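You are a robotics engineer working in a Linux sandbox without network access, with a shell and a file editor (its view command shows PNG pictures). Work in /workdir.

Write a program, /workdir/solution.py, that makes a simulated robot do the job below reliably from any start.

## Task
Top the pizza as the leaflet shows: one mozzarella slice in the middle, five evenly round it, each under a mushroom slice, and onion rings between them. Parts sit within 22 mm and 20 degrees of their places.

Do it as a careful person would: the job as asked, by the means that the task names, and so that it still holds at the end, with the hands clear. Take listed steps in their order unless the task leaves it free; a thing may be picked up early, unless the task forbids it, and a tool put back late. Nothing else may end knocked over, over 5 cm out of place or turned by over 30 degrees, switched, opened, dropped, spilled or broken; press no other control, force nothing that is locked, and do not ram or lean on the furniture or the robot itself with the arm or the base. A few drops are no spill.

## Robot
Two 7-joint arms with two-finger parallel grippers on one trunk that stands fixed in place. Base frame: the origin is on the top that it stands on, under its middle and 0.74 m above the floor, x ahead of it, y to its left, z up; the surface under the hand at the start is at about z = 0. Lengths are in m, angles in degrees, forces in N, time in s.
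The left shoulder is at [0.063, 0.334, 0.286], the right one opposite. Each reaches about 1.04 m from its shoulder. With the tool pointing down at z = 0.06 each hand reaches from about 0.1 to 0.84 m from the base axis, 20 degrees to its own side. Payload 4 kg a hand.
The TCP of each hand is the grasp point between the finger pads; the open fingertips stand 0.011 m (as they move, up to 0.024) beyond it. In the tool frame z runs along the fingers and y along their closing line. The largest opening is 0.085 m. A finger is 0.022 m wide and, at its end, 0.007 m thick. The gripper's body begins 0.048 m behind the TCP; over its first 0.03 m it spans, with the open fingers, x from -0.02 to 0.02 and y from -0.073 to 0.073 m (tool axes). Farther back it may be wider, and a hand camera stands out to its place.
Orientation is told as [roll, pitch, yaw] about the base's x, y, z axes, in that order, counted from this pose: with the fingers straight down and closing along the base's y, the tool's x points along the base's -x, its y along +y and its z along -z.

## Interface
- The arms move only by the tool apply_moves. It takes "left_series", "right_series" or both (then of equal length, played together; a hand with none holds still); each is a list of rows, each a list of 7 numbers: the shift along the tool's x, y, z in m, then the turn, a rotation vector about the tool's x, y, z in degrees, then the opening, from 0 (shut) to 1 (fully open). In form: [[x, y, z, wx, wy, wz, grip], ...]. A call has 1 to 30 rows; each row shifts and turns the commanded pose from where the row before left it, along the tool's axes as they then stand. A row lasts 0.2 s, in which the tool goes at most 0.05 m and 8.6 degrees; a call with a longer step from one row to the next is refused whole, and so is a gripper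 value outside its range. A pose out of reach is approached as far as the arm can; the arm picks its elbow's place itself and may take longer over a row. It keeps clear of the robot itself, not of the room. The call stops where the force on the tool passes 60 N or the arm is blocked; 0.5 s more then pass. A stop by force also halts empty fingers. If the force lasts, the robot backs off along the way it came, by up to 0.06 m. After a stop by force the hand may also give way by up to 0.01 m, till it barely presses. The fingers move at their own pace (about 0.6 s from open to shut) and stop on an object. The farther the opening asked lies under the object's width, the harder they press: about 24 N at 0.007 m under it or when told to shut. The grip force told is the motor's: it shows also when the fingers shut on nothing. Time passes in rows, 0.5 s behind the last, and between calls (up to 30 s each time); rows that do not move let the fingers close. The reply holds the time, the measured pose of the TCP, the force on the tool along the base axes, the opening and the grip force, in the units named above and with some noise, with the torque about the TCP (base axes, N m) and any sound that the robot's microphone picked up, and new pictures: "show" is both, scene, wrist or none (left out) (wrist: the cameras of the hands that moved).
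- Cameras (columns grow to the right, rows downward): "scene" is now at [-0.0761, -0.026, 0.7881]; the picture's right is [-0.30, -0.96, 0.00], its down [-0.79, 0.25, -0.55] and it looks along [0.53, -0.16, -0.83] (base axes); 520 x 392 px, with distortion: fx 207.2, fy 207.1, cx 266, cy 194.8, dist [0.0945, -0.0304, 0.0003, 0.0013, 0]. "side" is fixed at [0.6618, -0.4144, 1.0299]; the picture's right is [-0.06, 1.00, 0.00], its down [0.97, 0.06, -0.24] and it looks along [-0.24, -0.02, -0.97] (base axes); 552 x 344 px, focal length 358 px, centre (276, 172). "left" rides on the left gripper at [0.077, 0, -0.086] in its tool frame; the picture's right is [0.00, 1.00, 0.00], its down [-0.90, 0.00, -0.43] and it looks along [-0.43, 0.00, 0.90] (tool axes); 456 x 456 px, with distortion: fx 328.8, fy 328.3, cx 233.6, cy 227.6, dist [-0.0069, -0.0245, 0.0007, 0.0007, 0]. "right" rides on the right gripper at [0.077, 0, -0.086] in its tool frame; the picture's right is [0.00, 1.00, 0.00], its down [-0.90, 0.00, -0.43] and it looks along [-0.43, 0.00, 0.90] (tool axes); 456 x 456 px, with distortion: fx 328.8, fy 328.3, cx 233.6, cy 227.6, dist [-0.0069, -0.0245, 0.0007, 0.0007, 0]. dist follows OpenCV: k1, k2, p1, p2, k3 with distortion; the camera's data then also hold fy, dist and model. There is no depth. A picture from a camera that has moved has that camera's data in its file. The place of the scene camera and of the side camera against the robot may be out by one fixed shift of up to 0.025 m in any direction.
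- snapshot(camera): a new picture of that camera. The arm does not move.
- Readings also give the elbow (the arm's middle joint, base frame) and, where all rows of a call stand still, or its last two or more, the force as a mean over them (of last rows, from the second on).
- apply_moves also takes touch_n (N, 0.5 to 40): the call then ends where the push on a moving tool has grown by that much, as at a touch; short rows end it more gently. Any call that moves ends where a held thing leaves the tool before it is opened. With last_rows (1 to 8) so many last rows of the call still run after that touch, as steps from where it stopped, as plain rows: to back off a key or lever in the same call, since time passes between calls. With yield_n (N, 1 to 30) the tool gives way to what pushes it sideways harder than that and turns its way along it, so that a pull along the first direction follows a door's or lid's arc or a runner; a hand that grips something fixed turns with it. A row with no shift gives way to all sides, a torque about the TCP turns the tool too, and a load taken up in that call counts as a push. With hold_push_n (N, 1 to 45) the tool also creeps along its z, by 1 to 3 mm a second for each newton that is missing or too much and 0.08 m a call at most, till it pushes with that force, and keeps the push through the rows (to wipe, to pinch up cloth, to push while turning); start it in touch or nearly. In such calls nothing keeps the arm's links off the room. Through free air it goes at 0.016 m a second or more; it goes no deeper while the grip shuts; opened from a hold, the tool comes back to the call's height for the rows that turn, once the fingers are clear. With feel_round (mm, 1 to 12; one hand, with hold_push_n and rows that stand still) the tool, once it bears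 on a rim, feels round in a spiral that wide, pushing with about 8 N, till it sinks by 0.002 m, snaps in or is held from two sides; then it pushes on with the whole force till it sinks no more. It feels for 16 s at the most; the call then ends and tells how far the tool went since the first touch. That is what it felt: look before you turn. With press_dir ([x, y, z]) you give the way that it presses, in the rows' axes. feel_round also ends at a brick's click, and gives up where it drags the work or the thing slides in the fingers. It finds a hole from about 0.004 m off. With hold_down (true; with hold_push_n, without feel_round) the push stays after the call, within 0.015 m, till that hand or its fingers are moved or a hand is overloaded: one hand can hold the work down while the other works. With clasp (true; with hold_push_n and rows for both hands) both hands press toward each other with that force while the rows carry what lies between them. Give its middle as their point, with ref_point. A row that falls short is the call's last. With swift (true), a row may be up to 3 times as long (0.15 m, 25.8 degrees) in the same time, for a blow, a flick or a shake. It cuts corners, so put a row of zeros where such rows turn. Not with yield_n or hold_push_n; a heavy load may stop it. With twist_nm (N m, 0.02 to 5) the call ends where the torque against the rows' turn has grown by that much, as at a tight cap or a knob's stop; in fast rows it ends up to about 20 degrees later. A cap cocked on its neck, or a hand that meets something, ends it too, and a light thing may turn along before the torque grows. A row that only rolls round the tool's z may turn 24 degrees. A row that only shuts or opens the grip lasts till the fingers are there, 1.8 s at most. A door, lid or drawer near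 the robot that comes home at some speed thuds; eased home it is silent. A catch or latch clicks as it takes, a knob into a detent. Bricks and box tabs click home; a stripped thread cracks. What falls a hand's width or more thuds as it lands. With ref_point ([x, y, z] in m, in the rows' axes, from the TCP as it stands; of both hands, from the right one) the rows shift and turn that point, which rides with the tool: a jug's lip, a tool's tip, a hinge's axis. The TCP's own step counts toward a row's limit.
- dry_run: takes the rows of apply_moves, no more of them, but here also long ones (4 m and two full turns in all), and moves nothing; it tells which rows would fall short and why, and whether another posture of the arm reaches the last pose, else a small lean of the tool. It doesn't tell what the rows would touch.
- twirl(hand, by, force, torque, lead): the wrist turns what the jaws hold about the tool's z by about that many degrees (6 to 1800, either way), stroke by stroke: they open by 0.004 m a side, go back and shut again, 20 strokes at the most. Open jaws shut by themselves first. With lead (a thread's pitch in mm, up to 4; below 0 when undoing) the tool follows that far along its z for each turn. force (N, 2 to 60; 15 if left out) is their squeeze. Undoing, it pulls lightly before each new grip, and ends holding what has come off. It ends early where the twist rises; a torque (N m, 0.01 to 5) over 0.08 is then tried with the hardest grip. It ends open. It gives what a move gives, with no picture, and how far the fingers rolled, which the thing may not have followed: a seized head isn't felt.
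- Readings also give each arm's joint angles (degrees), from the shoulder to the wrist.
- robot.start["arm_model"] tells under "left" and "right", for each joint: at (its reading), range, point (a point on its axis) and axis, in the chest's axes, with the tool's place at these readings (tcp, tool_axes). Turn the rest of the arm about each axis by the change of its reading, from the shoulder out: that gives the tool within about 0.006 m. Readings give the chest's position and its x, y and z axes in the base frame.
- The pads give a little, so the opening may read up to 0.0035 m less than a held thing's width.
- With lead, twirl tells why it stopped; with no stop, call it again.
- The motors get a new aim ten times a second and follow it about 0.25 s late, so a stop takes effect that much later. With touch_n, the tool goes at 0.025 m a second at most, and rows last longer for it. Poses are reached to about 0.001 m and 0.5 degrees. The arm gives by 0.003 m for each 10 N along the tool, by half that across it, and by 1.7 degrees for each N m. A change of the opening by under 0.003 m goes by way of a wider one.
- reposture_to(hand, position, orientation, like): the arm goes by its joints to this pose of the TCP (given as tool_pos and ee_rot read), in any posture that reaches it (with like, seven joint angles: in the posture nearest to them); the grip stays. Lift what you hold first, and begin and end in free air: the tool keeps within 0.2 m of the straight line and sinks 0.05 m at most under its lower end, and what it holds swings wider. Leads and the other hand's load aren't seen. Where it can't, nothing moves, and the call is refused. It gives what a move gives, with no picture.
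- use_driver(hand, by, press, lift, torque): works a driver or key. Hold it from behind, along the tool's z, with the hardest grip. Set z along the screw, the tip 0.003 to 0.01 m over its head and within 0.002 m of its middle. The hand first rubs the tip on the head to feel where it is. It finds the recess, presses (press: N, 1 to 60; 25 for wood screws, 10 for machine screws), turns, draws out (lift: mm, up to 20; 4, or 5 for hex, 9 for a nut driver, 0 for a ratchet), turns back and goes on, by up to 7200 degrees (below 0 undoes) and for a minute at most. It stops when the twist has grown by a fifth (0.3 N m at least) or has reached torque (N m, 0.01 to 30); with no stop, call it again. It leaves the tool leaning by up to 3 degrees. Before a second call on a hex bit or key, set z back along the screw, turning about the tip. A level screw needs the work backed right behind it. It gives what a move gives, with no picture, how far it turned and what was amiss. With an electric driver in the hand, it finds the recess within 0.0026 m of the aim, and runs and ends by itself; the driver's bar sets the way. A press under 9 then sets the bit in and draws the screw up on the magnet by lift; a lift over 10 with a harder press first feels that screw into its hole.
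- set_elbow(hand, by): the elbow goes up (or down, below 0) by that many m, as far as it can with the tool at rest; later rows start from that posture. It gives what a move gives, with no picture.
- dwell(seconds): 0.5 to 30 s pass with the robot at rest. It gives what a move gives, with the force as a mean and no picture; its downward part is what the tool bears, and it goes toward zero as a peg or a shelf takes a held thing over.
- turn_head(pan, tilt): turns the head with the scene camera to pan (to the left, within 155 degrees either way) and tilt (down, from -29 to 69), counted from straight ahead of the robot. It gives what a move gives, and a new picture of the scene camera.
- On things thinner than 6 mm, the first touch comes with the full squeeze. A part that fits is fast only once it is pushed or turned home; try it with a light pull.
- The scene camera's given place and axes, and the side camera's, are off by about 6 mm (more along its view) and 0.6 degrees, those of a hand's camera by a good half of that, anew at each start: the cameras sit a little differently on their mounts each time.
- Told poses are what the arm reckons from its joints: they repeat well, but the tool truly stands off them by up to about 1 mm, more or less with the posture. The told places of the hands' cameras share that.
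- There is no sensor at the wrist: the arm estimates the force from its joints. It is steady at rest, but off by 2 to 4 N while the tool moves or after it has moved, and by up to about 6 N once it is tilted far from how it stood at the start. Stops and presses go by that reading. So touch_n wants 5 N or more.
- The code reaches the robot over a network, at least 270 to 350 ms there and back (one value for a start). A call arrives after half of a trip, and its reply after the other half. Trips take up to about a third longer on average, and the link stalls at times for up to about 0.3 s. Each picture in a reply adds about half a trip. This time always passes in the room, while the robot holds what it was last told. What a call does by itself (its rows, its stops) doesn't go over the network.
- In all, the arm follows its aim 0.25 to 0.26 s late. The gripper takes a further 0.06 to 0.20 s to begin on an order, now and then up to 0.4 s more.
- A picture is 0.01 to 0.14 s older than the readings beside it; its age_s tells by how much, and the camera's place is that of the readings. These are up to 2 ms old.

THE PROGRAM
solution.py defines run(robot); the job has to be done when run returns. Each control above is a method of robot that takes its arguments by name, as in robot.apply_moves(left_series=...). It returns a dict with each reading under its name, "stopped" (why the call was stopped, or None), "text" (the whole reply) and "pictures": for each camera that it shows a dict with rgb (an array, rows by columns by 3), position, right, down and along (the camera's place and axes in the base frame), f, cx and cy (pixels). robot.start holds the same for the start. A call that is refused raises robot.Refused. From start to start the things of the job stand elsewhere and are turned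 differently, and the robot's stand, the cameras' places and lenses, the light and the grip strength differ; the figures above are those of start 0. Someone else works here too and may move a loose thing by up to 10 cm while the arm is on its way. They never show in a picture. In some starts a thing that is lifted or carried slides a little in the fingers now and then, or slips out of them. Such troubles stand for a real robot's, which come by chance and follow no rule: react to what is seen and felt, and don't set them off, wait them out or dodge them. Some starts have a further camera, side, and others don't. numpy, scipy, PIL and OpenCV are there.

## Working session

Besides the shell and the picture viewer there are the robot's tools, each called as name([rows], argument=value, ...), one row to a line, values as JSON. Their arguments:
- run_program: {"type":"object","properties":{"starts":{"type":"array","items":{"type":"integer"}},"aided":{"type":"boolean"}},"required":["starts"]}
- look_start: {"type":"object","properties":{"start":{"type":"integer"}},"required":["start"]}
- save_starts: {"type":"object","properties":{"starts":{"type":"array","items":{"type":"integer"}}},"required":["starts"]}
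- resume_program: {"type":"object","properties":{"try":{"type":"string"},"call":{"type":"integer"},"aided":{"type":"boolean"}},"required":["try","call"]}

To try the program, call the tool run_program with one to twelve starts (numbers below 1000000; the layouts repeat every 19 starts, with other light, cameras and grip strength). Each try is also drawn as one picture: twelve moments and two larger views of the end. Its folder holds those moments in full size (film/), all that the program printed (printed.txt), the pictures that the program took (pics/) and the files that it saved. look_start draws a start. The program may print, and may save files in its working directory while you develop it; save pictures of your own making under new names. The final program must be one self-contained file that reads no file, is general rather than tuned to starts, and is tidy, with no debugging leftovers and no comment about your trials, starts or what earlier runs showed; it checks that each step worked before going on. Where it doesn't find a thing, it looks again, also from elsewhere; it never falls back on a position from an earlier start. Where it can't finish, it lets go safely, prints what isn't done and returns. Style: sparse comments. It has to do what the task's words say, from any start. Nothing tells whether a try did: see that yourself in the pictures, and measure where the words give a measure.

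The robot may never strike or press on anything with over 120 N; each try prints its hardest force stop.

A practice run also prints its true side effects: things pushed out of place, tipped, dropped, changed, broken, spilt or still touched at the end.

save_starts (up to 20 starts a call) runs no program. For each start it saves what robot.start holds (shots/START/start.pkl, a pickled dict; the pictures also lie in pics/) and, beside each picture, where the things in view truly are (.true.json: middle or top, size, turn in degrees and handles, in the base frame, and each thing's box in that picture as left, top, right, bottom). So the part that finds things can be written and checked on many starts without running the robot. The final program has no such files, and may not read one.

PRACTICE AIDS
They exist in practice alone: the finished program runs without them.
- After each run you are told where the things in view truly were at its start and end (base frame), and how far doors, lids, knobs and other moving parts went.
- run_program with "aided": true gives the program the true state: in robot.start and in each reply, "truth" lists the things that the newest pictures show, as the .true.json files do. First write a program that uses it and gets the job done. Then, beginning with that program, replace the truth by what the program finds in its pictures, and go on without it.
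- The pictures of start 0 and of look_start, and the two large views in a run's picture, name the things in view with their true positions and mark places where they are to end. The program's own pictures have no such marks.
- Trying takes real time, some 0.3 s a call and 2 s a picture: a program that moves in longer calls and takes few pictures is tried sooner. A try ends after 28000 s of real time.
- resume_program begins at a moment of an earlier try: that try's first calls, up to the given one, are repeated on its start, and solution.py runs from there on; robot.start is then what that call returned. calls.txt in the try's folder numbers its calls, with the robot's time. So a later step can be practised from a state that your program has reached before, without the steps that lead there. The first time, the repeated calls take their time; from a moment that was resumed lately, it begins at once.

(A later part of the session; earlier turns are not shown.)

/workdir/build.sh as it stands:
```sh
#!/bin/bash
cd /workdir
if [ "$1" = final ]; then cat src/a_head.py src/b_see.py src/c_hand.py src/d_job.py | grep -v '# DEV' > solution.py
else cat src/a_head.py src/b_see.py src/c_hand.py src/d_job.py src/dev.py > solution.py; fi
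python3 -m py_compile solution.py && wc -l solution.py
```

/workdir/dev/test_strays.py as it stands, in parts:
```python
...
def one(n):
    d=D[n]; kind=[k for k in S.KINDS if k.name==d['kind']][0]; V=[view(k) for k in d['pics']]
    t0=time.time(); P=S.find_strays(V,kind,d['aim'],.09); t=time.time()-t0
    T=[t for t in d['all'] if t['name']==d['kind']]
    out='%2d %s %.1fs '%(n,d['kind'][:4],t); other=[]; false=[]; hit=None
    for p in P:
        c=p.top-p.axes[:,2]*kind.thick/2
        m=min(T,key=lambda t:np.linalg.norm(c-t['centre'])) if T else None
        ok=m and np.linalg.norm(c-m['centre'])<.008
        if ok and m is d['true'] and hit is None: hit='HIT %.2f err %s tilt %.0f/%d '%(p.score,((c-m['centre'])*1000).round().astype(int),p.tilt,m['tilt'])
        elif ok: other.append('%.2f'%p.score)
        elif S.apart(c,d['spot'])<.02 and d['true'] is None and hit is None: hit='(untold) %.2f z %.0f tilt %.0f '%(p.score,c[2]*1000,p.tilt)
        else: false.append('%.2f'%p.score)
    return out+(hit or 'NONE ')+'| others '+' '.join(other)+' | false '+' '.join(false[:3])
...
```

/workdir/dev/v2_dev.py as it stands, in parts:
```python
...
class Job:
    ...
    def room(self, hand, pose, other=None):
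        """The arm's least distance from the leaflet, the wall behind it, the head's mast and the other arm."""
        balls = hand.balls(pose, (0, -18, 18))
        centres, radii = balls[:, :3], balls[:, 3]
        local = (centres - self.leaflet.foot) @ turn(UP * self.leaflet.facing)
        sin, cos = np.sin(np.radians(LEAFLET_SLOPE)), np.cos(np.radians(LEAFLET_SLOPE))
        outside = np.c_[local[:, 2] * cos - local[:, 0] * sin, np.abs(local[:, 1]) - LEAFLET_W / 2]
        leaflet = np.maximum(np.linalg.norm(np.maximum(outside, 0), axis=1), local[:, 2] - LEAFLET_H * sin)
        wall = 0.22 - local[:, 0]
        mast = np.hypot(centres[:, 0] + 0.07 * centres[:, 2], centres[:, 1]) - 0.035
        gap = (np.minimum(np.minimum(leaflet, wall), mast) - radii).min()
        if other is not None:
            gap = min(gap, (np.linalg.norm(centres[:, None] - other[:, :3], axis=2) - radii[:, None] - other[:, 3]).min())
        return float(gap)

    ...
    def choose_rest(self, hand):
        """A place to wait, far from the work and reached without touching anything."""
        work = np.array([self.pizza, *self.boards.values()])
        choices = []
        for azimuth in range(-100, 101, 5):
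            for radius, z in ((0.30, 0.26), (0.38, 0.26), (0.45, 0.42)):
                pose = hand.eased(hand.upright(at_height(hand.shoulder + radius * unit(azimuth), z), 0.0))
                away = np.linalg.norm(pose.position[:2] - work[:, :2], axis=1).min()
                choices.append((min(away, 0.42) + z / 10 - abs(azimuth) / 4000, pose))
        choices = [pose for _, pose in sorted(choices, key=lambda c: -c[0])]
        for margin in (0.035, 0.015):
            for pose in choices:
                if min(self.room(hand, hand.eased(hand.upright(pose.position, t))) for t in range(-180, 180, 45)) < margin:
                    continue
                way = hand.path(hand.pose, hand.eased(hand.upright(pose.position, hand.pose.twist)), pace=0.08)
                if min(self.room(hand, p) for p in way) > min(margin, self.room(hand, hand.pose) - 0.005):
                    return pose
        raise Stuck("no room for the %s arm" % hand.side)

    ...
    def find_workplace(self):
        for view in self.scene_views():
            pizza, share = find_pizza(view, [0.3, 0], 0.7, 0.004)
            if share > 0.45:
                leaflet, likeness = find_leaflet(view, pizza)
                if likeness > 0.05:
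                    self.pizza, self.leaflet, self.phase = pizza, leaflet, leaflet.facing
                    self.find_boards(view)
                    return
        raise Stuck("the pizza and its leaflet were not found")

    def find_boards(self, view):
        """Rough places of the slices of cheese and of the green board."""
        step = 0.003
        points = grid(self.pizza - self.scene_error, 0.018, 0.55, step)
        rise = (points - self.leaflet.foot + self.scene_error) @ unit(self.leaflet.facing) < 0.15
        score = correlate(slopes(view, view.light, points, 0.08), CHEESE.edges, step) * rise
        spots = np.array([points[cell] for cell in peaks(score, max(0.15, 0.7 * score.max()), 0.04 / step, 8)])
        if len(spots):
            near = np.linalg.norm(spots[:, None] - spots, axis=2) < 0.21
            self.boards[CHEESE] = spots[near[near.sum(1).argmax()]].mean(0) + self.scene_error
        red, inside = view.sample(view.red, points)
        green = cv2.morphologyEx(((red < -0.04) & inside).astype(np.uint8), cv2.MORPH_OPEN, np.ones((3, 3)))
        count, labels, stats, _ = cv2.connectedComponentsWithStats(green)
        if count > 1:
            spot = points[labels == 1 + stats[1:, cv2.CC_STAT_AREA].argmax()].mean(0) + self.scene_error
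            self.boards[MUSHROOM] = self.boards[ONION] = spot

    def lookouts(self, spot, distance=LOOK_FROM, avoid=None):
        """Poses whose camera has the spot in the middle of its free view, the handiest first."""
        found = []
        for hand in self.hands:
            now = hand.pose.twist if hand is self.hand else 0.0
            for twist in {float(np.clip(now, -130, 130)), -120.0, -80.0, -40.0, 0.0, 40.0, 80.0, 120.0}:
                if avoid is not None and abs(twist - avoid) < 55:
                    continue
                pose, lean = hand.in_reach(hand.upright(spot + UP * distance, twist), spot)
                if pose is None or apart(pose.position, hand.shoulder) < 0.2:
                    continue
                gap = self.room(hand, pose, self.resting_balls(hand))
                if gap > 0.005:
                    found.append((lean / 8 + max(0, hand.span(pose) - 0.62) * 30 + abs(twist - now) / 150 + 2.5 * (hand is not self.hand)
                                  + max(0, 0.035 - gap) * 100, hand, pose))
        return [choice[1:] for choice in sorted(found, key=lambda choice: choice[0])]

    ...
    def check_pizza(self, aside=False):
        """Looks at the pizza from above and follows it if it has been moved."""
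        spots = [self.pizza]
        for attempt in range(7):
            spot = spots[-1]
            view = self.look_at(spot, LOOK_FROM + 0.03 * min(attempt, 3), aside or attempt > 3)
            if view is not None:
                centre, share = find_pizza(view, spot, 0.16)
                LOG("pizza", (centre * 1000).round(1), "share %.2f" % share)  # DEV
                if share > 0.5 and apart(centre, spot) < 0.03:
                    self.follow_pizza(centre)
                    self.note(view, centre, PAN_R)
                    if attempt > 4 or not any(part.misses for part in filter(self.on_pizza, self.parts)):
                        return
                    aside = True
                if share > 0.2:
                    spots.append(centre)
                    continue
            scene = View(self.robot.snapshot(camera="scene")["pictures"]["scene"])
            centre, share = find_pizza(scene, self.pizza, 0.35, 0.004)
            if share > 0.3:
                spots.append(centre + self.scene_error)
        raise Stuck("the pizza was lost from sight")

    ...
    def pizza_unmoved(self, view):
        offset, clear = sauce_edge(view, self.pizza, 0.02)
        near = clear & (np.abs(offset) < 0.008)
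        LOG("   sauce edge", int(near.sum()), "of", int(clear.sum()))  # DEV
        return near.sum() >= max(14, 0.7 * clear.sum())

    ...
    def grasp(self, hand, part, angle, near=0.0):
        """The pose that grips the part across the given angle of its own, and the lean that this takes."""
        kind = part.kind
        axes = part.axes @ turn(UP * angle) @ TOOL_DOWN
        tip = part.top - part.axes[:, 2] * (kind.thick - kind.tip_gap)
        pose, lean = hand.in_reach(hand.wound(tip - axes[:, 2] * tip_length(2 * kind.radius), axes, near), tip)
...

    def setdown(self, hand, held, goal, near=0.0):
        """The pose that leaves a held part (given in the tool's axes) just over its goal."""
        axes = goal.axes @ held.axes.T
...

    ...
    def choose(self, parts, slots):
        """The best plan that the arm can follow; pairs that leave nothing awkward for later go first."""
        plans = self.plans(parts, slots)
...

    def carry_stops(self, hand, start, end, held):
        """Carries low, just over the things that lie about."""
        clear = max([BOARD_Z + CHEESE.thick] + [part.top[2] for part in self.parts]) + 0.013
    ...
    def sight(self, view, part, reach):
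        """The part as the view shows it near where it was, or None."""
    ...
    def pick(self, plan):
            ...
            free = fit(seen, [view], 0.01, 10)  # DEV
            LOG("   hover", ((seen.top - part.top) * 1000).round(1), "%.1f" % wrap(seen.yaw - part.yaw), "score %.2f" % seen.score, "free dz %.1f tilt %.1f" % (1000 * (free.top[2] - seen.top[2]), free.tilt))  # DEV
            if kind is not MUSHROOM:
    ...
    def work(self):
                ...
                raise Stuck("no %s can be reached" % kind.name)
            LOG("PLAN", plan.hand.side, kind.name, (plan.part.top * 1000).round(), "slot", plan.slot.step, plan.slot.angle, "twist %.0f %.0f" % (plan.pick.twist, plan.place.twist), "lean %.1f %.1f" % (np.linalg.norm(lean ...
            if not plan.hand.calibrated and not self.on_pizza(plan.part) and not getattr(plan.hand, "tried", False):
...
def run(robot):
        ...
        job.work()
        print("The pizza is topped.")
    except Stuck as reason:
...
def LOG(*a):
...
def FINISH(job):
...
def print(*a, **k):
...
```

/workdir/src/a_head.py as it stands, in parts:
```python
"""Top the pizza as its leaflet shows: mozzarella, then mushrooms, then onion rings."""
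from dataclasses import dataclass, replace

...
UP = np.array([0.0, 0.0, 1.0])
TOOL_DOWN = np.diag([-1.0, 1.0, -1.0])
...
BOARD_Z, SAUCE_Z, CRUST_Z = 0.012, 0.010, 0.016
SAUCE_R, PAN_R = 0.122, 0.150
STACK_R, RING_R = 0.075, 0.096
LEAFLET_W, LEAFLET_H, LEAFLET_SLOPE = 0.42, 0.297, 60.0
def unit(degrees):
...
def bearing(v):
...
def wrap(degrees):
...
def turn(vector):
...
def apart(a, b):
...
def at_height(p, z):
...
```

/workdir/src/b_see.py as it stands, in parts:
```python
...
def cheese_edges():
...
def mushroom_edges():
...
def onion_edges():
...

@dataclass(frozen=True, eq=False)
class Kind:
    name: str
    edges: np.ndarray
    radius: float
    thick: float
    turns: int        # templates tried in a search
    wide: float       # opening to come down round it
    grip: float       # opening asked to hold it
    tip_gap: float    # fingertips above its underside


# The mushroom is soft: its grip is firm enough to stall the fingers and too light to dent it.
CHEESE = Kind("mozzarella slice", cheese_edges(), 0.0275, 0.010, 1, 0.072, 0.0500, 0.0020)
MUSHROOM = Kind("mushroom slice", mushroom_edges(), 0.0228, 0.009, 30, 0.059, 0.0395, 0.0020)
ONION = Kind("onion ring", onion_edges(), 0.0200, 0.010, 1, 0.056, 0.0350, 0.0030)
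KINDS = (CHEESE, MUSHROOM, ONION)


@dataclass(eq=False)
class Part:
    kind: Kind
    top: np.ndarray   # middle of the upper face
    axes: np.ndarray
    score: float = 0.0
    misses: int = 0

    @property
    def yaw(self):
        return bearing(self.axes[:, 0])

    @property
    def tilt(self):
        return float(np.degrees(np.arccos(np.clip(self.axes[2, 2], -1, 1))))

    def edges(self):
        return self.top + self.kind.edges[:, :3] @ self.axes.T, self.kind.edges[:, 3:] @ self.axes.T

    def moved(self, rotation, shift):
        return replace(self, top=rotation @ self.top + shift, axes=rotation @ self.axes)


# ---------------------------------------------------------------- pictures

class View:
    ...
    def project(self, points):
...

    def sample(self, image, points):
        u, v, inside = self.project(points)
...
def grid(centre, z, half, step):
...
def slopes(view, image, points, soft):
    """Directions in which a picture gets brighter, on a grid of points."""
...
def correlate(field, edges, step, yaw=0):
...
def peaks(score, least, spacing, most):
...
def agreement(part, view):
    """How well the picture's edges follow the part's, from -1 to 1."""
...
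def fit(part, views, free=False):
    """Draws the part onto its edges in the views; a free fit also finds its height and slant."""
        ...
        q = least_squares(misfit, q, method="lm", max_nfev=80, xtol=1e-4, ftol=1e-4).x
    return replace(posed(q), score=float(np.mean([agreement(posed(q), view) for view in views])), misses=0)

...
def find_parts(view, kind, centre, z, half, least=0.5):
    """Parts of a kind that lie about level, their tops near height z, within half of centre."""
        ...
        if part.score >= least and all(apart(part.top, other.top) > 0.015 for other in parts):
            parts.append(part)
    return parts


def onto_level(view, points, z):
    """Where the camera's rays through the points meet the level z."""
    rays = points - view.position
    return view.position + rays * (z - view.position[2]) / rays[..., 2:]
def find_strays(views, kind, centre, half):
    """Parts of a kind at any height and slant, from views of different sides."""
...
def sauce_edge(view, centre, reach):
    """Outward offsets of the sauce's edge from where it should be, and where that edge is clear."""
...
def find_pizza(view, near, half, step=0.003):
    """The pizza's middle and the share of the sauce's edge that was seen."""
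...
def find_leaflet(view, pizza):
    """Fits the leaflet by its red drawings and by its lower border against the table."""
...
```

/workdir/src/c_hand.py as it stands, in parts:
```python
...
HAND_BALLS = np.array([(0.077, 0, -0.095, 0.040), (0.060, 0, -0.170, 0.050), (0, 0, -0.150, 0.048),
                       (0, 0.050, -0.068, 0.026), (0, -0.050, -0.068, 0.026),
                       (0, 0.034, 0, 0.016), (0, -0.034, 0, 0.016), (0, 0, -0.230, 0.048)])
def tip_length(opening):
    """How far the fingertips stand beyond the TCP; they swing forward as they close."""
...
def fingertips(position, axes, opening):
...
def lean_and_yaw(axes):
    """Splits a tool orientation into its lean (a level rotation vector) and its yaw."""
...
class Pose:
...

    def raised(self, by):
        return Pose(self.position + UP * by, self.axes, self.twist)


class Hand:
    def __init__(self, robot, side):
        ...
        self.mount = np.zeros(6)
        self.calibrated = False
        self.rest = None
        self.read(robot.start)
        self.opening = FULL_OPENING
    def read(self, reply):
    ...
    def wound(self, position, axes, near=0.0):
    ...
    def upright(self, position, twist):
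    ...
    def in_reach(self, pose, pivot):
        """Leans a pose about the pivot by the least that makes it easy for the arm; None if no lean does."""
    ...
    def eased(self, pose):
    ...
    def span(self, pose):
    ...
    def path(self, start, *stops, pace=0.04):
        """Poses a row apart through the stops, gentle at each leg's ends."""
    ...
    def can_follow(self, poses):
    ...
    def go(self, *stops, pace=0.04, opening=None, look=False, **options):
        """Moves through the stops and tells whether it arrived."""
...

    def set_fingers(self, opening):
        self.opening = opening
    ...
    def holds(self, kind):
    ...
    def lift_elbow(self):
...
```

```bash
cd /workdir && grep -h "FAILED MOVE" runs/01[12]_*/log.txt | cut -c1-200; cp -r src dev/src_v2b && python3 - <<'E'
import re
def sub(path, a, b, n=1):
    s=open(path).read(); assert s.count(a)>=1,(path,a); open(path,'w').write(s.replace(a,b) if n==0 else s.replace(a,b,n))
A='src/a_head.py'
sub(A,'from dataclasses import dataclass, replace','from collections import Counter\nfrom dataclasses import dataclass, replace')
s=open(A).read()
s=s[:s.index('@dataclass(frozen=True, eq=False)')]+'''@dataclass(frozen=True, eq=False)
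class Kind:
    name: str
    edges: np.ndarray
    radius: float
    thick: float
    shorter: float    # by how much it is smaller along its y than along its x
    turns: int        # templates tried in a search
    spare: float      # opening over its width, to come down round it
    pinch: float      # opening under its width, to hold it
    tip_gap: float    # fingertips above its underside

    def width(self, angle):
        return 2 * self.radius - self.shorter * abs(unit(angle)[0])


# The mushroom is soft: its pinch is firm enough to stall the fingers and too light to dent it.
CHEESE = Kind("mozzarella slice", cheese_edges(), 0.0275, 0.010, 0.0, 1, 0.0170, 0.0050, 0.002)
MUSHROOM = Kind("mushroom slice", mushroom_edges(), 0.0228, 0.009, 0.006, 30, 0.0134, 0.0061, 0.002)
ONION = Kind("onion ring", onion_edges(), 0.0200, 0.010, 0.0, 1, 0.0160, 0.0050, 0.003)
KINDS = (CHEESE, MUSHROOM, ONION)


@dataclass(eq=False)
class Part:
    kind: Kind
    top: np.ndarray   # middle of the upper face
    axes: np.ndarray
    score: float = 0.0
    measured: bool = False  # its height and slant were seen, not assumed

    @property
    def yaw(self):
        return bearing(self.axes[:, 0])

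    @property
    def tilt(self):
        return float(np.degrees(np.arccos(np.clip(self.axes[2, 2], -1, 1))))

    @property
    def highest(self):
        return self.top[2] + self.kind.radius * np.hypot(*self.axes[:2, 2])

    @property
    def lowest(self):
        return 2 * self.top[2] - self.highest - self.kind.thick * self.axes[2, 2]

    def covers(self, other):
        return self.top[2] > other.top[2] + 0.003 and apart(self.top, other.top) < self.kind.radius + other.kind.radius - 0.004

    def edges(self):
        return self.top + self.kind.edges[:, :3] @ self.axes.T, self.kind.edges[:, 3:] @ self.axes.T

    def moved(self, rotation, shift):
        return replace(self, top=rotation @ self.top + shift, axes=rotation @ self.axes)


'''
open(A,'w').write(s)
B='src/b_see.py'
sub(B,', misses=0)',')')
sub(B,'''        parts.append(part)
    return distinct(parts)


def distinct(parts):
    kept = []
''','''        parts.append(replace(part, measured=True))
    kept = []
''')
sub(B,'''def onto_level(view, points, z):''','''def sight(view, part, reach):
    """The best match of a part near where it was."""
    matches = [fit(part, [view])]
    if matches[0].score < 0.8 and part.tilt < 3:
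        matches += [new for new in find_parts(view, part.kind, part.top, part.top[2], reach) if apart(new.top, part.top) < reach]
    return max(matches, key=lambda match: match.score)


def still_there(part, views):
    again = fit(part, views)
    return again.score > 0.6 and apart(again.top, part.top) < 0.005


def onto_level(view, points, z):''')
C='src/c_hand.py'
sub(C,'''    def raised(self, by):
        return Pose(self.position + UP * by, self.axes, self.twist)
''','''    def raised(self, by, way=UP):
        return Pose(self.position + way * by, self.axes, self.twist)
''')
sub(C,'''        self.calibrated = False
''','''        self.calibrated = False
        self.calibrations = 0
''')
sub(C,'''    def set_fingers(self, opening):''','''    def lower(self, *stops):
        """Goes down gently through the stops and tells by how much a touch ended it short."""
        if self.go(*stops, pace=0.003, touch_n=8):
            return 0.0
        return float(np.linalg.norm(self.pose.position - stops[-1].position))

    def set_fingers(self, opening):''')
E
cat > src/d_job.py <<'E'
# ---------------------------------------------------------------- the job

SURE = 0.68           # least score of a part that counts as seen
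LOOK_FROM = 0.23      # TCP's distance from what it surveys
CLOSE_VIEW = 0.09     # half the side of what a close look covers


class Stuck(Exception):
    pass


@dataclass(eq=False)
class Slot:
    step: int
    kind: Kind
    radius: float
    angle: float      # from the far side of the pizza, as the leaflet's reader sees it
    yaw: float
    support: float


SLOTS = ([Slot(1, CHEESE, 0, 0, -90, SAUCE_Z)]
         + [Slot(2, CHEESE, STACK_R, 72 * i, -90, SAUCE_Z) for i in range(5)]
         + [Slot(3, MUSHROOM, STACK_R, 72 * i, 72 * i - 90, SAUCE_Z + CHEESE.thick) for i in range(5)]
         + [Slot(4, ONION, RING_R, 72 * i + 36, 72 * i + 126, SAUCE_Z) for i in range(5)])


@dataclass(eq=False)
class Plan:
    cost: float
    hand: Hand
    part: Part
    slot: Slot
    angle: float      # of the grip, in the part's own axes
    spin: float       # of a ring in its slot
    pick: Pose
    place: Pose


def in_tool(part, pose):
    return part.moved(pose.axes.T, -pose.axes.T @ pose.position)


def in_base(part, pose):
    return part.moved(pose.axes, pose.position)


class Job:
    def __init__(self, robot):
        self.robot = robot
        self.hands = [Hand(robot, "left"), Hand(robot, "right")]
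        self.hand = None
        self.pizza = self.leaflet = None
        self.phase = 0.0
        self.scene_error = np.zeros(3)
        self.boards = {}
        self.parts = []
        self.plan = self.held = None
        self.sides = []       # from where the hands' cameras have looked
        self.vacated = []
        self.misgrips = []
        self.tries = Counter()

    # ------------------------------------------------------------ the room

    def room(self, hand, pose, other=None):
        """The arm's least distance from the leaflet, the wall behind it, the head's mast and the other arm."""
        balls = hand.balls(pose, (0, -18, 18))
        centres, radii = balls[:, :3], balls[:, 3]
        local = (centres - self.leaflet.foot) @ turn(UP * self.leaflet.facing)
        cos, sin, _ = unit(LEAFLET_SLOPE)
        outside = np.c_[local[:, 2] * cos - local[:, 0] * sin, np.abs(local[:, 1]) - LEAFLET_W / 2]
        leaflet = np.maximum(np.linalg.norm(np.maximum(outside, 0), axis=1), local[:, 2] - LEAFLET_H * sin)
        wall = 0.22 - local[:, 0]
        mast = np.hypot(centres[:, 0] + 0.07 * centres[:, 2], centres[:, 1]) - 0.035
        gap = (np.minimum(np.minimum(leaflet, wall), mast) - radii).min()
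        if other is not None:
            gap = min(gap, (np.linalg.norm(centres[:, None] - other[:, :3], axis=2) - radii[:, None] - other[:, 3]).min())
        return float(gap)

    def room_along(self, hand, poses):
        idle = self.hands[hand is self.hands[0]]
        other = idle.balls(idle.rest)
        return min(self.room(hand, pose, other) for pose in poses[::-2])

    def choose_rest(self, hand):
        """A place to wait, far from the work and reached without touching anything."""
        work = np.array([self.pizza, *self.boards.values()])
        choices = []
        for azimuth in range(-100, 101, 5):
            for radius, z in ((0.30, 0.26), (0.38, 0.26), (0.45, 0.42)):
                pose = hand.eased(hand.upright(at_height(hand.shoulder + radius * unit(azimuth), z), 0.0))
                away = np.linalg.norm(pose.position[:2] - work[:, :2], axis=1).min()
                choices.append((min(away, 0.42) + z / 10 - abs(azimuth) / 4000, pose))
        choices = [pose for _, pose in sorted(choices, key=lambda c: -c[0])]
        for margin in (0.035, 0.015):
            for pose in choices:
                if min(self.room(hand, hand.eased(hand.upright(pose.position, t))) for t in range(-180, 180, 45)) < margin:
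                    continue
                way = hand.path(hand.pose, hand.eased(hand.upright(pose.position, hand.pose.twist)), pace=0.08)
                if min(self.room(hand, p) for p in way) > min(margin, self.room(hand, hand.pose) - 0.005):
                    return pose
        raise Stuck("no room for the %s arm" % hand.side)

    def park(self, hand):
        for _ in range(2):
            above = hand.eased(hand.pose.raised(max(0.0, 0.2 - hand.pose.position[2])))
            arrived = hand.go(above, hand.eased(hand.upright(hand.rest.position, hand.pose.twist)), hand.rest, pace=0.048)
            hand.lift_elbow()
            if arrived:
                return

    def use(self, hand):
        if self.hand is not None and self.hand is not hand:
            self.park(self.hand)
        self.hand = hand

    def route(self, hand, start, goal):
        """The lowest clear way of an empty hand to the goal: its least room and its stops."""
        best = None
        for z, detour in ((0.09, False), (0.18, False), (0.18, True), (0.26, True)):
            ends = [hand.eased(pose.raised(max(0.0, z - pose.position[2]))) for pose in (start, goal)]
            stops = [ends[0]] * int(start.position[2] < z)
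            if detour:
                middle = (ends[0].position + ends[1].position) / 2 - 0.08 * unit(self.leaflet.facing)
                stops.append(hand.eased(hand.upright(at_height(middle, z), goal.twist)))
            stops += [ends[1]] * int(goal.position[2] < z) + [goal]
            gap = self.room_along(hand, hand.path(start, *stops, pace=0.06))
            if best is None or gap > best[0] + 0.003:
                best = gap, stops
            if gap > min(0.02, self.room_along(hand, [start]) - 0.003, self.room_along(hand, [goal]) - 0.003):
                break
        return best

    def travel(self, hand, goal, opening):
        """Takes an empty hand to the goal, with a picture there, and tells whether it arrived."""
        self.use(hand)
        gap, stops = self.route(hand, hand.pose, goal)
        return (gap > 0 and hand.can_follow(hand.path(hand.pose, *stops))
                and hand.go(*stops, pace=0.048, opening=opening, look=True))

    # ------------------------------------------------------------ what lies where

    def on_pizza(self, part):
        return apart(part.top, self.pizza) < PAN_R

    def on_leaflet(self, part):
        local = (part.top - self.leaflet.foot) @ turn(UP * self.leaflet.facing)
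        return local[0] > 0.02 and abs(local[1]) < LEAFLET_W / 2

    def covered(self, part):
        return any(other.covers(part) for other in self.parts)

    def usual_height(self, part):
        if not self.on_pizza(part):
            return BOARD_Z + part.kind.thick
        stacked = part.kind is not CHEESE and any(apart(other.top, part.top) < 0.022 for other in self.known(CHEESE))
        return SAUCE_Z + CHEESE.thick * stacked + part.kind.thick

    def known(self, kind):
        return [part for part in self.parts if part.kind is kind]

    def target(self, slot, spin=0.0):
        top = self.pizza + slot.radius * unit(self.phase + slot.angle)
        return Part(slot.kind, at_height(top, slot.support + slot.kind.thick), turn(UP * (self.phase + slot.yaw + spin)))

    def filling(self, slot):
        """The part that sits in a slot; one that merely fell there has to lie closer than one that was set."""
        goal, leeway = self.target(slot), 8 + 4 * min(self.tries[slot], 2)
        for part in self.known(slot.kind):
            if (apart(part.top, goal.top) < leeway / 1000 and abs(part.top[2] - goal.top[2]) < 0.005 and part.tilt < leeway
                    and (slot.kind is not MUSHROOM or abs(wrap(part.yaw - goal.yaw)) < leeway)):
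                return part
        return None

    def empty_slots(self):
        return [slot for slot in SLOTS if self.pizza is None or self.filling(slot) is None]

    def loose(self):
        placed = [self.filling(slot) for slot in SLOTS]
        return [part for part in self.parts if part not in placed]

    # ------------------------------------------------------------ looking

    def scene_views(self):
        yield View(self.robot.start["pictures"]["scene"])
        for pan in (0, -40, 40, -80, 80):
            yield View(self.robot.turn_head(pan=pan, tilt=58)["pictures"]["scene"])

    def find_workplace(self):
        for view in self.scene_views():
            pizza, share = find_pizza(view, [0.3, 0], 0.7, 0.004)
            if share > 0.45:
                leaflet, likeness = find_leaflet(view, pizza)
                if likeness > 0.05:
                    self.pizza, self.leaflet, self.phase = pizza, leaflet, leaflet.facing
                    self.find_boards(view)
                    return
        raise Stuck("the pizza and its leaflet were not found")

    def find_boards(self, view):
        """Rough places of the slices of cheese and of the green board."""
        step = 0.003
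        points = grid(self.pizza, 0.018, 0.55, step)
        before_wall = (points - self.leaflet.foot) @ unit(self.leaflet.facing) < 0.15
        score = correlate(slopes(view, view.light, points, 0.08), CHEESE.edges, step) * before_wall
        spots = np.array([points[cell] for cell in peaks(score, max(0.15, 0.7 * score.max()), 0.04 / step, 8)])
        if len(spots):
            near = np.linalg.norm(spots[:, None] - spots, axis=2) < 0.21
            self.boards[CHEESE] = spots[near[near.sum(1).argmax()]].mean(0)
        red, inside = view.sample(view.red, points)
        green = cv2.morphologyEx(((red < -0.04) & inside).astype(np.uint8), cv2.MORPH_OPEN, np.ones((3, 3)))
        count, labels, stats, _ = cv2.connectedComponentsWithStats(green)
        if count > 1:
            self.boards[MUSHROOM] = self.boards[ONION] = points[labels == 1 + stats[1:, cv2.CC_STAT_AREA].argmax()].mean(0)

    def lookouts(self, spot, distance, hands, avoid):
        """Poses whose camera has the spot in the middle of its free view, the handiest first."""
        found = []
        for hand in hands:
            now = hand.pose.twist if hand is self.hand else 0.0
            for twist in {float(np.clip(now, -130, 130)), *range(-120, 121, 40)}:
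                pose, lean = hand.in_reach(hand.upright(spot + UP * distance, twist), spot)
                if pose is None or apart(pose.position, hand.shoulder) < 0.2:
                    continue
                gap = self.room_along(hand, [pose])
                alike = sum(max(0, 1 - abs(wrap(bearing(pose.axes[:, 0]) - side)) / 110) for side in avoid)
                if gap > 0.005:
                    found.append((lean / 8 + max(0, hand.span(pose) - 0.62) * 30 + abs(twist - now) / 150 + 6 * alike
                                  + 2.5 * (hand is not self.hand) + max(0, 0.035 - gap) * 100, hand, pose))
        return [choice[1:] for choice in sorted(found, key=lambda choice: choice[0])]

    def look_at(self, spot, distance, hands=None, unlike=0):
        """A view of the spot from above, from another side than so many of the last views."""
        for hand, pose in self.lookouts(at_height(spot, 0.02), distance, hands or self.hands, self.sides[::-1][:unlike])[:4]:
            if self.travel(hand, pose, max(hand.opening, 0.07)):
                self.sides.append(bearing(pose.axes[:, 0]))
                return hand.view()
        return None

    def note(self, view, centre, half):
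        """Brings the list of parts up to date with a view and returns those that it fails to show."""
        missed = []
        for kind in KINDS:
            steady = [part for part in self.known(kind) if part.measured and still_there(part, [view])]
            seen = []
            for part in find_parts(view, kind, centre, 0.023, half):
                part = fit(replace(part, top=onto_level(view, part.top, self.usual_height(part))), [view])
                if (part.score > (0.8 if self.covered(part) else SURE) and not self.on_leaflet(part)
                        and all(apart(part.top, old.top) > 0.02 for old in steady)):
                    seen.append(part)
            for part in self.known(kind):
                if any(apart(part.top, new.top) <= 0.02 for new in seen):
                    self.parts.remove(part)
                elif (np.abs(part.top - centre)[:2].max() < half and view.shows(part)
                      and not self.covered(part) and not still_there(part, [view])):
                    missed.append(part)
                    LOG("   MISSED", kind.name, (part.top * 1000).round())  # DEV
            self.parts += seen
            LOG("  ", kind.name, [(*(p.top * 1000).round().astype(int).tolist(), round(p.yaw), round(p.score, 2)) for p in seen])  # DEV
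        return missed

    def survey(self, spot, hands=None, unlike=0):
        view = self.look_at(spot, LOOK_FROM + 0.02, hands, unlike)
        if view is None:
            return
        self.note(view, spot, 0.17)
        if not self.hand.calibrated:
            self.calibrate(self.hand, view, spot)

    def calibrate(self, hand, first, spot):
        """Looks at parts of known height from two more sides, to learn how the hand's camera sits."""
        loose = self.loose()
        parts = [part for part in self.parts if apart(part.top, spot) < 0.16 and part.tilt < 3
                 and not self.covered(part) and self.on_pizza(part) != (part in loose)]
        if len(parts) < 2:
            return
        middle = min((part.top for part in parts), key=lambda top: sum(apart(top, part.top) for part in parts))
        views = [first, self.look_at(middle, 0.11, [hand], 1), self.look_at(middle, 0.15, [hand], 2)]
        views = [view for view in views if view is not None]
        matches = [[sight(view, part, 0.02) for view in views] for part in parts]
        sightings = [{i: match.top for i, match in enumerate(row) if match.score > 0.85} for row in matches]
        sightings = [seen for seen in sightings if len(seen) > 1]
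        if len(sightings) >= 2:
            hand.calibrate(views, sightings)
        first.position, first.axes = first.pose(hand.mount)
        self.note(first, spot, 0.2)

    def settled(self, part, views):
        """A part that lies about level at the height of a known surface is taken to lie on it."""
        for z in (part.kind.thick, self.usual_height(part)):
            if part.tilt < 6 and abs(part.top[2] - z) < 0.003:
                return fit(replace(part, top=at_height(part.top, z), axes=turn(UP * part.yaw)), views)
        return part

    def inspect(self, spot, kind, again=False):
        """Looks at a spot closely from two sides and notes the parts of a kind there, however they lie."""
        hands = [hand for hand in self.hands if hand.calibrated]
        views = [self.look_at(spot, 0.19 if again else 0.17, hands, unlike) for unlike in (2 * again, 1)]
        if None in views or np.linalg.norm(views[0].position - views[1].position) < 0.05:
            self.survey(spot)
            return
        strays = find_strays(views, kind, spot, CLOSE_VIEW)
        LOG("INSPECT", kind.name, (spot * 1000).round(), [(*(p.top * 1000).round().astype(int).tolist(), round(p.tilt), round(p.score, 2)) for p in strays if p.score > 0.45])  # DEV
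        old, loose = self.known(kind), self.loose()
        for part in strays:
            same = [other for other in old if np.linalg.norm(other.top - part.top) < 0.009]
            if part.score > SURE and not self.on_leaflet(part) and (part.score > 0.8 or all(p in loose for p in same)):
                self.parts = [other for other in self.parts if other not in same] + [self.settled(part, views)]
        for part in old:
            if (part in self.parts and np.abs(part.top - spot)[:2].max() < CLOSE_VIEW and all(view.shows(part) for view in views)
                    and not self.covered(part) and not still_there(part, views)):
                LOG("   GONE", (part.top * 1000).round())  # DEV
                self.parts.remove(part)

    def hunt(self, kind, spot, lost=0):
        """Looks closely at and round a spot till no part of the kind is unaccounted for."""
        count = min(len(self.known(kind)) + lost, sum(slot.kind is kind for slot in SLOTS))
        shifts = [np.zeros(3)] * 2 + [0.1 * unit(self.phase + angle) for angle in (90, -90, 180, 0)]
        for number, shift in enumerate(shifts):
            self.inspect(spot + shift, kind, again=number == 1)
            if len(self.known(kind)) >= count:
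                return

    def search(self, kind, number):
        """One more look for parts of a kind: on their board, round the pizza, then closely all over."""
        wide = [self.boards[kind]] * 2 if kind in self.boards else []
        wide += [self.pizza + r * unit(self.phase + a) for r in (0.22, 0.4) for a in (90, -90, 135, -135, 180, 60, -60)]
        close = [self.pizza + right * unit(self.phase - 90) + far * unit(self.phase)
                 for right in (0, -0.15, 0.15, -0.3, 0.3) for far in (0, -0.15, 0.12)]
        if number < len(wide):
            self.survey(wide[number], unlike=int(number == 1))
        elif number < len(wide + close):
            self.inspect((wide + close)[number], kind)
        else:
            raise Stuck("no further %s was found within reach" % kind.name)

    def view_pizza(self):
        """Looks at the pizza from above and follows it if it has been moved."""
        spot = self.pizza
        for attempt in range(7):
            view = self.look_at(spot, LOOK_FROM + 0.03 * min(attempt, 3), unlike=int(attempt > 3))
            centre, share = (spot, 0) if view is None else find_pizza(view, spot, 0.16)
            LOG("pizza", (centre * 1000).round(1), "share %.2f" % share)  # DEV
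            if share > 0.5 and apart(centre, spot) < 0.03:
                self.follow_pizza(centre, view)
                return view
            if share > 0.2:
                spot = centre
            else:
                scene = View(self.robot.snapshot(camera="scene")["pictures"]["scene"])
                centre, share = find_pizza(scene, self.pizza, 0.35, 0.004)
                spot = centre + self.scene_error if share > 0.3 else spot
        raise Stuck("the pizza was lost from sight")

    def check_pizza(self):
        """Checks what lies on the pizza, with a close look at whatever is not as it should be."""
        missed = self.note(self.view_pizza(), self.pizza, PAN_R)
        for part in filter(self.on_pizza, missed + [part for part in self.loose() if not part.measured]):
            if part in missed and part in self.parts:
                self.hunt(part.kind, part.top)
            elif part in self.parts:
                self.inspect(part.top, part.kind)

    def follow_pizza(self, centre, view):
        """Moves the pattern with the pizza, and turns it as the parts on it show."""
        riders = list(filter(self.on_pizza, self.parts))

        def carried(part, angle):
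            return part.moved(turn(UP * angle), centre - turn(UP * angle) @ self.pizza)

        angle, marks = 0.0, [part for part in riders if apart(part.top, self.pizza) > 0.05]
        if marks and apart(centre, self.pizza) > 0.008:
            angles = np.arange(-35.0, 36)
            scores = np.array([np.mean([agreement(carried(part, a), view) for part in marks]) for a in angles])
            if scores.max() > max(0.35, scores[angles == 0].max() + 0.15):
                angle = angles[scores.argmax()]
            LOG("PIZZA MOVED", ((centre - self.pizza) * 1000).round(), angle, "%.2f %.2f" % (scores.max(), scores[35]))  # DEV
        self.parts = [carried(part, angle) if part in riders else part for part in self.parts]
        self.pizza, self.phase = centre, self.phase + angle

    def pizza_unmoved(self, view):
        offset, clear = sauce_edge(view, self.pizza, 0.02)
        near = clear & (np.abs(offset) < 0.008)
        LOG("   sauce edge", int(near.sum()), "of", int(clear.sum()))  # DEV
        return near.sum() >= max(14, 0.7 * clear.sum())

    def refind_pizza(self, hand):
        """Looks for the pizza from higher up, with the part in the hand, and tells whether it was found."""
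        for _ in range(2):
            above = hand.eased(hand.pose.raised(0.08))
            if self.room_along(hand, [above]) < 0.003 or not hand.go(above, pace=0.03, look=True):
                return False
            view = hand.view()
            centre, share = find_pizza(view, self.pizza, 0.16)
            LOG("refind", (centre * 1000).round(1), "share %.2f" % share)  # DEV
            if share > 0.3:
                self.follow_pizza(centre, view)
                return True
        return False

    # ------------------------------------------------------------ planning

    def finger_room(self, pose, part, width):
        """Free distance beside fingers that hold the part."""
        tips = fingertips(pose.position, pose.axes, width)
        gap = 0.03
        for other in self.parts:
            low = tips[tips[:, 2] < other.top[2]]
            if other is not part and len(low):
                gap = min(gap, np.linalg.norm((low - other.top)[:, :2], axis=1).min() - other.kind.radius)
        out = np.linalg.norm((tips[tips[:, 2] < CRUST_Z] - self.pizza)[:, :2], axis=1)
        crust = np.maximum(SAUCE_R + 0.008 - out, out - PAN_R).min(initial=gap)
        return float(min(gap, max(crust, 0.001)))

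    def grasp(self, hand, part, angle, near=0.0):
        """The pose that grips the part across the given angle of its own, and the lean that this takes."""
        kind, normal, width = part.kind, part.axes[:, 2], part.kind.width(angle)
        axes = part.axes @ turn(UP * angle) @ TOOL_DOWN
        tip = part.top - normal * (kind.thick - kind.tip_gap)
        pose, lean = hand.in_reach(hand.wound(tip + normal * tip_length(width), axes, near), tip)
        if pose is None:
            return None, lean
        under_part = -((fingertips(pose.position, pose.axes, width) - tip) @ normal).min() - 0.0005
        under_floor = max(part.lowest, 0) + 0.001 - fingertips(pose.position, pose.axes, width + 0.008)[:, 2].min()
        return pose.raised(max(0.0, under_part, under_floor), normal), lean

    def setdown(self, hand, held, goal, near=0.0):
        """The pose that leaves a held part (given in the tool's axes) just over its goal."""
        axes = goal.axes @ held.axes.T
        pose, lean = hand.in_reach(hand.wound(goal.top - axes @ held.top, axes, near), goal.top)
        if pose is None:
            return None, lean
        tips = fingertips(pose.position, pose.axes, 2 * goal.kind.radius + 0.006)
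        return pose.raised(goal.lowest + 0.0007 - min(in_base(held, pose).lowest, tips[:, 2].min() - 0.001)), lean

    def strain(self, hand, pose, part, angle):
        """What speaks against holding the part in this pose."""
        body = HAND_BALLS[HAND_BALLS[:, 2] < 0]
        over_table = (pose.position[2] + body[:, :3] @ pose.axes[2] - body[:, 3]).min() - BOARD_Z
        gap, beside = min(self.room_along(hand, [pose]), over_table), self.finger_room(pose, part, part.kind.width(angle))
        if gap < 0.004:
            return np.inf
        return (max(0, 0.035 - gap) * 150 + max(0, 0.012 - beside) * 300 + max(0, 0.004 - beside) * 3000
                + (abs(pose.twist) / 150) ** 2 + (max(0, abs(pose.twist) - 145) / 12) ** 2
                + max(0, hand.span(pose) - 0.62) * 30)

    def picks(self, hand, part):
        """Ways to grip a part, the best first: (cost, angle, pose)."""
        found = []
        for angle in range(0, 360, 90 if part.kind is MUSHROOM else 15):
            pose, lean = self.grasp(hand, part, angle)
            if lean >= 22:
                continue
            closing = pose.axes[:, 1]
            askew = abs(np.degrees(np.arcsin(closing @ part.axes[:, 2])))
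            lengthwise = part.kind is MUSHROOM and angle % 180 == 0
            toward_board = abs(closing @ unit(self.leaflet.facing + 90)) * (part.lowest < 0.005)
            failed = sum((way @ closing) ** 4 for top, way in self.misgrips if apart(top, part.top) < 0.02)
            cost = (self.strain(hand, pose, part, angle) + lean / 3 + askew ** 2 / 2 + 25 * abs(closing[2])
                    + 6 * lengthwise + 4 * toward_board + 8 * failed)
            if askew < 7 and cost < np.inf:
                found.append((cost, angle, pose))
        return sorted(found, key=lambda choice: choice[0])

    def plans(self, hand, part, slots):
        picks = self.picks(hand, part)
        if part.kind is ONION:
            ways = [(*pick, spin - pick[1]) for pick in picks[:4] for spin in (0, 15, -15, 180, 195, 165)]
        else:
            ways = [(*pick, 0) for pick in picks]
        for slot in slots:
            for cost, angle, pick, spin in ways:
                place, lean = self.setdown(hand, in_tool(part, pick), self.target(slot, spin))
                if lean < 30:
                    total = (cost + self.strain(hand, place, part, angle) + lean / 5 + (lean / 12) ** 2
                             + abs(place.twist - pick.twist) / 100 + 2.5 * (hand is not self.hand))
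                    if total < np.inf:
                        yield Plan(total, hand, part, slot, angle, spin, pick, place)

    def choose(self, parts, slots):
        """The best plan that the arm can follow; pairs that leave nothing awkward for later go first."""
        plans = [plan for hand in self.hands for part in parts for plan in self.plans(hand, part, slots)]
        table = np.full((len(parts), len(slots)), 100.0)
        for plan in plans:
            cell = parts.index(plan.part), slots.index(plan.slot)
            table[cell] = min(table[cell], plan.cost, 99)
        pairs = set(zip(*linear_sum_assignment(table)))
        plans.sort(key=lambda plan: plan.cost + 3 * ((parts.index(plan.part), slots.index(plan.slot)) not in pairs))
        refused = []
        for plan in plans:
            hand = plan.hand
            if len(refused) > 14 or any(old.hand is hand and old.part is plan.part and old.slot is plan.slot
                                        and abs(old.pick.twist - plan.pick.twist) < 25 for old in refused):
                continue
            stops = self.carry_stops(hand, plan.pick, plan.place, in_tool(plan.part, plan.pick))
            carry = hand.path(plan.pick, *stops, plan.place)
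            gap, stops = self.route(hand, hand.pose, plan.pick)
            if min(gap, self.room_along(hand, carry)) > 0.003:
                self.use(hand)
                if hand.can_follow(hand.path(hand.pose, *stops) + carry):
                    return plan
            refused.append(plan)
        return None

    def next_plan(self, slots):
        """Parts that lie astray go first; those of another step go back to a board."""
        kind, loose = slots[0].kind, self.loose()
        free = [part for part in self.parts if not self.covered(part)]
        spares = [top for top in self.vacated if all(apart(top, part.top) > 0.06 for part in self.parts)]
        for part in filter(self.on_pizza, free):
            if part.kind is not kind and (part in loose and part.measured or any(map(part.covers, loose))):
                plan = self.choose([part], [Slot(0, part.kind, apart(top, self.pizza), bearing(top - self.pizza) - self.phase,
                                                 part.yaw - self.phase, BOARD_Z) for top in spares])
                if plan is not None:
                    return plan
        parts = [part for part in loose if part.kind is kind and part in free]
        strays = [part for part in parts if self.on_pizza(part) or part.tilt > 3 or abs(part.lowest - BOARD_Z) > 0.003]
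        return self.choose(strays, slots) or self.choose(parts, slots)

    def carry_stops(self, hand, start, end, held):
        """Carries low, just over the things that lie about."""
        clear = max([BOARD_Z + CHEESE.thick] + [part.highest for part in self.parts]) + 0.013
        return [hand.eased(pose.raised(max(0.012, clear - in_base(held, pose).lowest))) for pose in (start, end)]

    # ------------------------------------------------------------ handling

    def aim(self, plan, opening):
        """Hovers over the part and corrects the plan by the camera; tells whether the part is there."""
        hand = plan.hand
        for attempt in range(4):
            part = plan.part
            hover = plan.pick.raised(part.kind.thick + 0.009, part.axes[:, 2])
            if not (hand.go(hover, pace=0.02, look=True) if attempt else self.travel(hand, hover, opening)):
                self.misgrips.append((part.top, hover.axes[:, 1]))
                return False
            seen = sight(hand.view(), part, 0.02)
            LOG("   hover", ((seen.top - part.top) * 1000).round(1), "%.1f" % wrap(seen.yaw - part.yaw), "score %.2f" % seen.score)  # DEV
            if seen.score < 0.7:
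                return part.measured and seen.score > 0.35 and apart(seen.top, part.top) < 0.004
            plan.part = seen if part.kind is MUSHROOM else replace(seen, axes=part.axes)
            self.parts[self.parts.index(part)] = plan.part
            plan.pick = self.grasp(hand, plan.part, plan.angle, plan.pick.twist)[0]
            if plan.pick is None or apart(seen.top, part.top) < 0.004:
                return plan.pick is not None
        return False

    def pick(self, plan):
        hand, kind, width = plan.hand, plan.part.kind, plan.part.kind.width(plan.angle)
        opening = width + float(np.clip(self.finger_room(plan.pick, plan.part, width), 0.007, kind.spare))
        if not self.aim(plan, opening):
            print("A %s was not found as expected; looking again." % kind.name)
            return False
        part, normal = plan.part, plan.part.axes[:, 2]
        short = hand.lower(plan.pick.raised(kind.thick + 0.004, normal), plan.pick)
        if short < 0.004:
            if short:
                hand.go(hand.pose.raised(0.001, normal))
            hand.set_fingers(width - kind.pinch)
            LOG("   grip", hand.width, hand.squeeze)  # DEV
            if hand.holds(kind):
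                self.parts.remove(part)
                if not self.on_pizza(part) and abs(part.lowest - BOARD_Z) < 0.001:
                    self.vacated.append(part.top)
                self.plan, self.held = plan, in_tool(part, hand.pose)
                self.held.top[1] = 0.0
                return True
            hand.set_fingers(opening)
        print("A %s could not be gripped; looking again." % kind.name)
        self.misgrips.append((part.top, plan.pick.axes[:, 1]))
        hand.go(plan.pick.raised(kind.thick + 0.009, normal), pace=0.01)
        return False

    def check_grip(self, hand, view):
        """Follows a part that has slid in the fingers."""
        expected = in_base(self.held, hand.pose)
        seen = sight(view, expected, 0.02)
        LOG("   in hand", (hand.pose.axes.T @ (seen.top - expected.top) * 1000).round(1), "%.1f" % wrap(seen.yaw - expected.yaw), "score %.2f" % seen.score)  # DEV
        if seen.score > 0.65:
            self.held = in_tool(seen if seen.kind is MUSHROOM else replace(seen, axes=expected.axes), hand.pose)

    def carry(self, plan):
        """Takes the held part over its slot and returns the pose that sets it down, or None."""
        hand, pose, checked = plan.hand, plan.place, plan.slot not in SLOTS
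        stops = self.carry_stops(hand, hand.pose, pose, self.held)
        for _ in range(4):
            if not hand.go(*stops, pace=0.03, look=True) or not hand.holds(self.held.kind):
                return None
            view = hand.view()
            self.check_grip(hand, view)
            if not checked and not self.pizza_unmoved(view):
                checked = self.refind_pizza(hand)
                if not checked:
                    return None
            pose = self.setdown(hand, self.held, self.target(plan.slot, plan.spin), pose.twist)[0]
            if pose is None or self.room_along(hand, [pose]) < 0.003:
                return None
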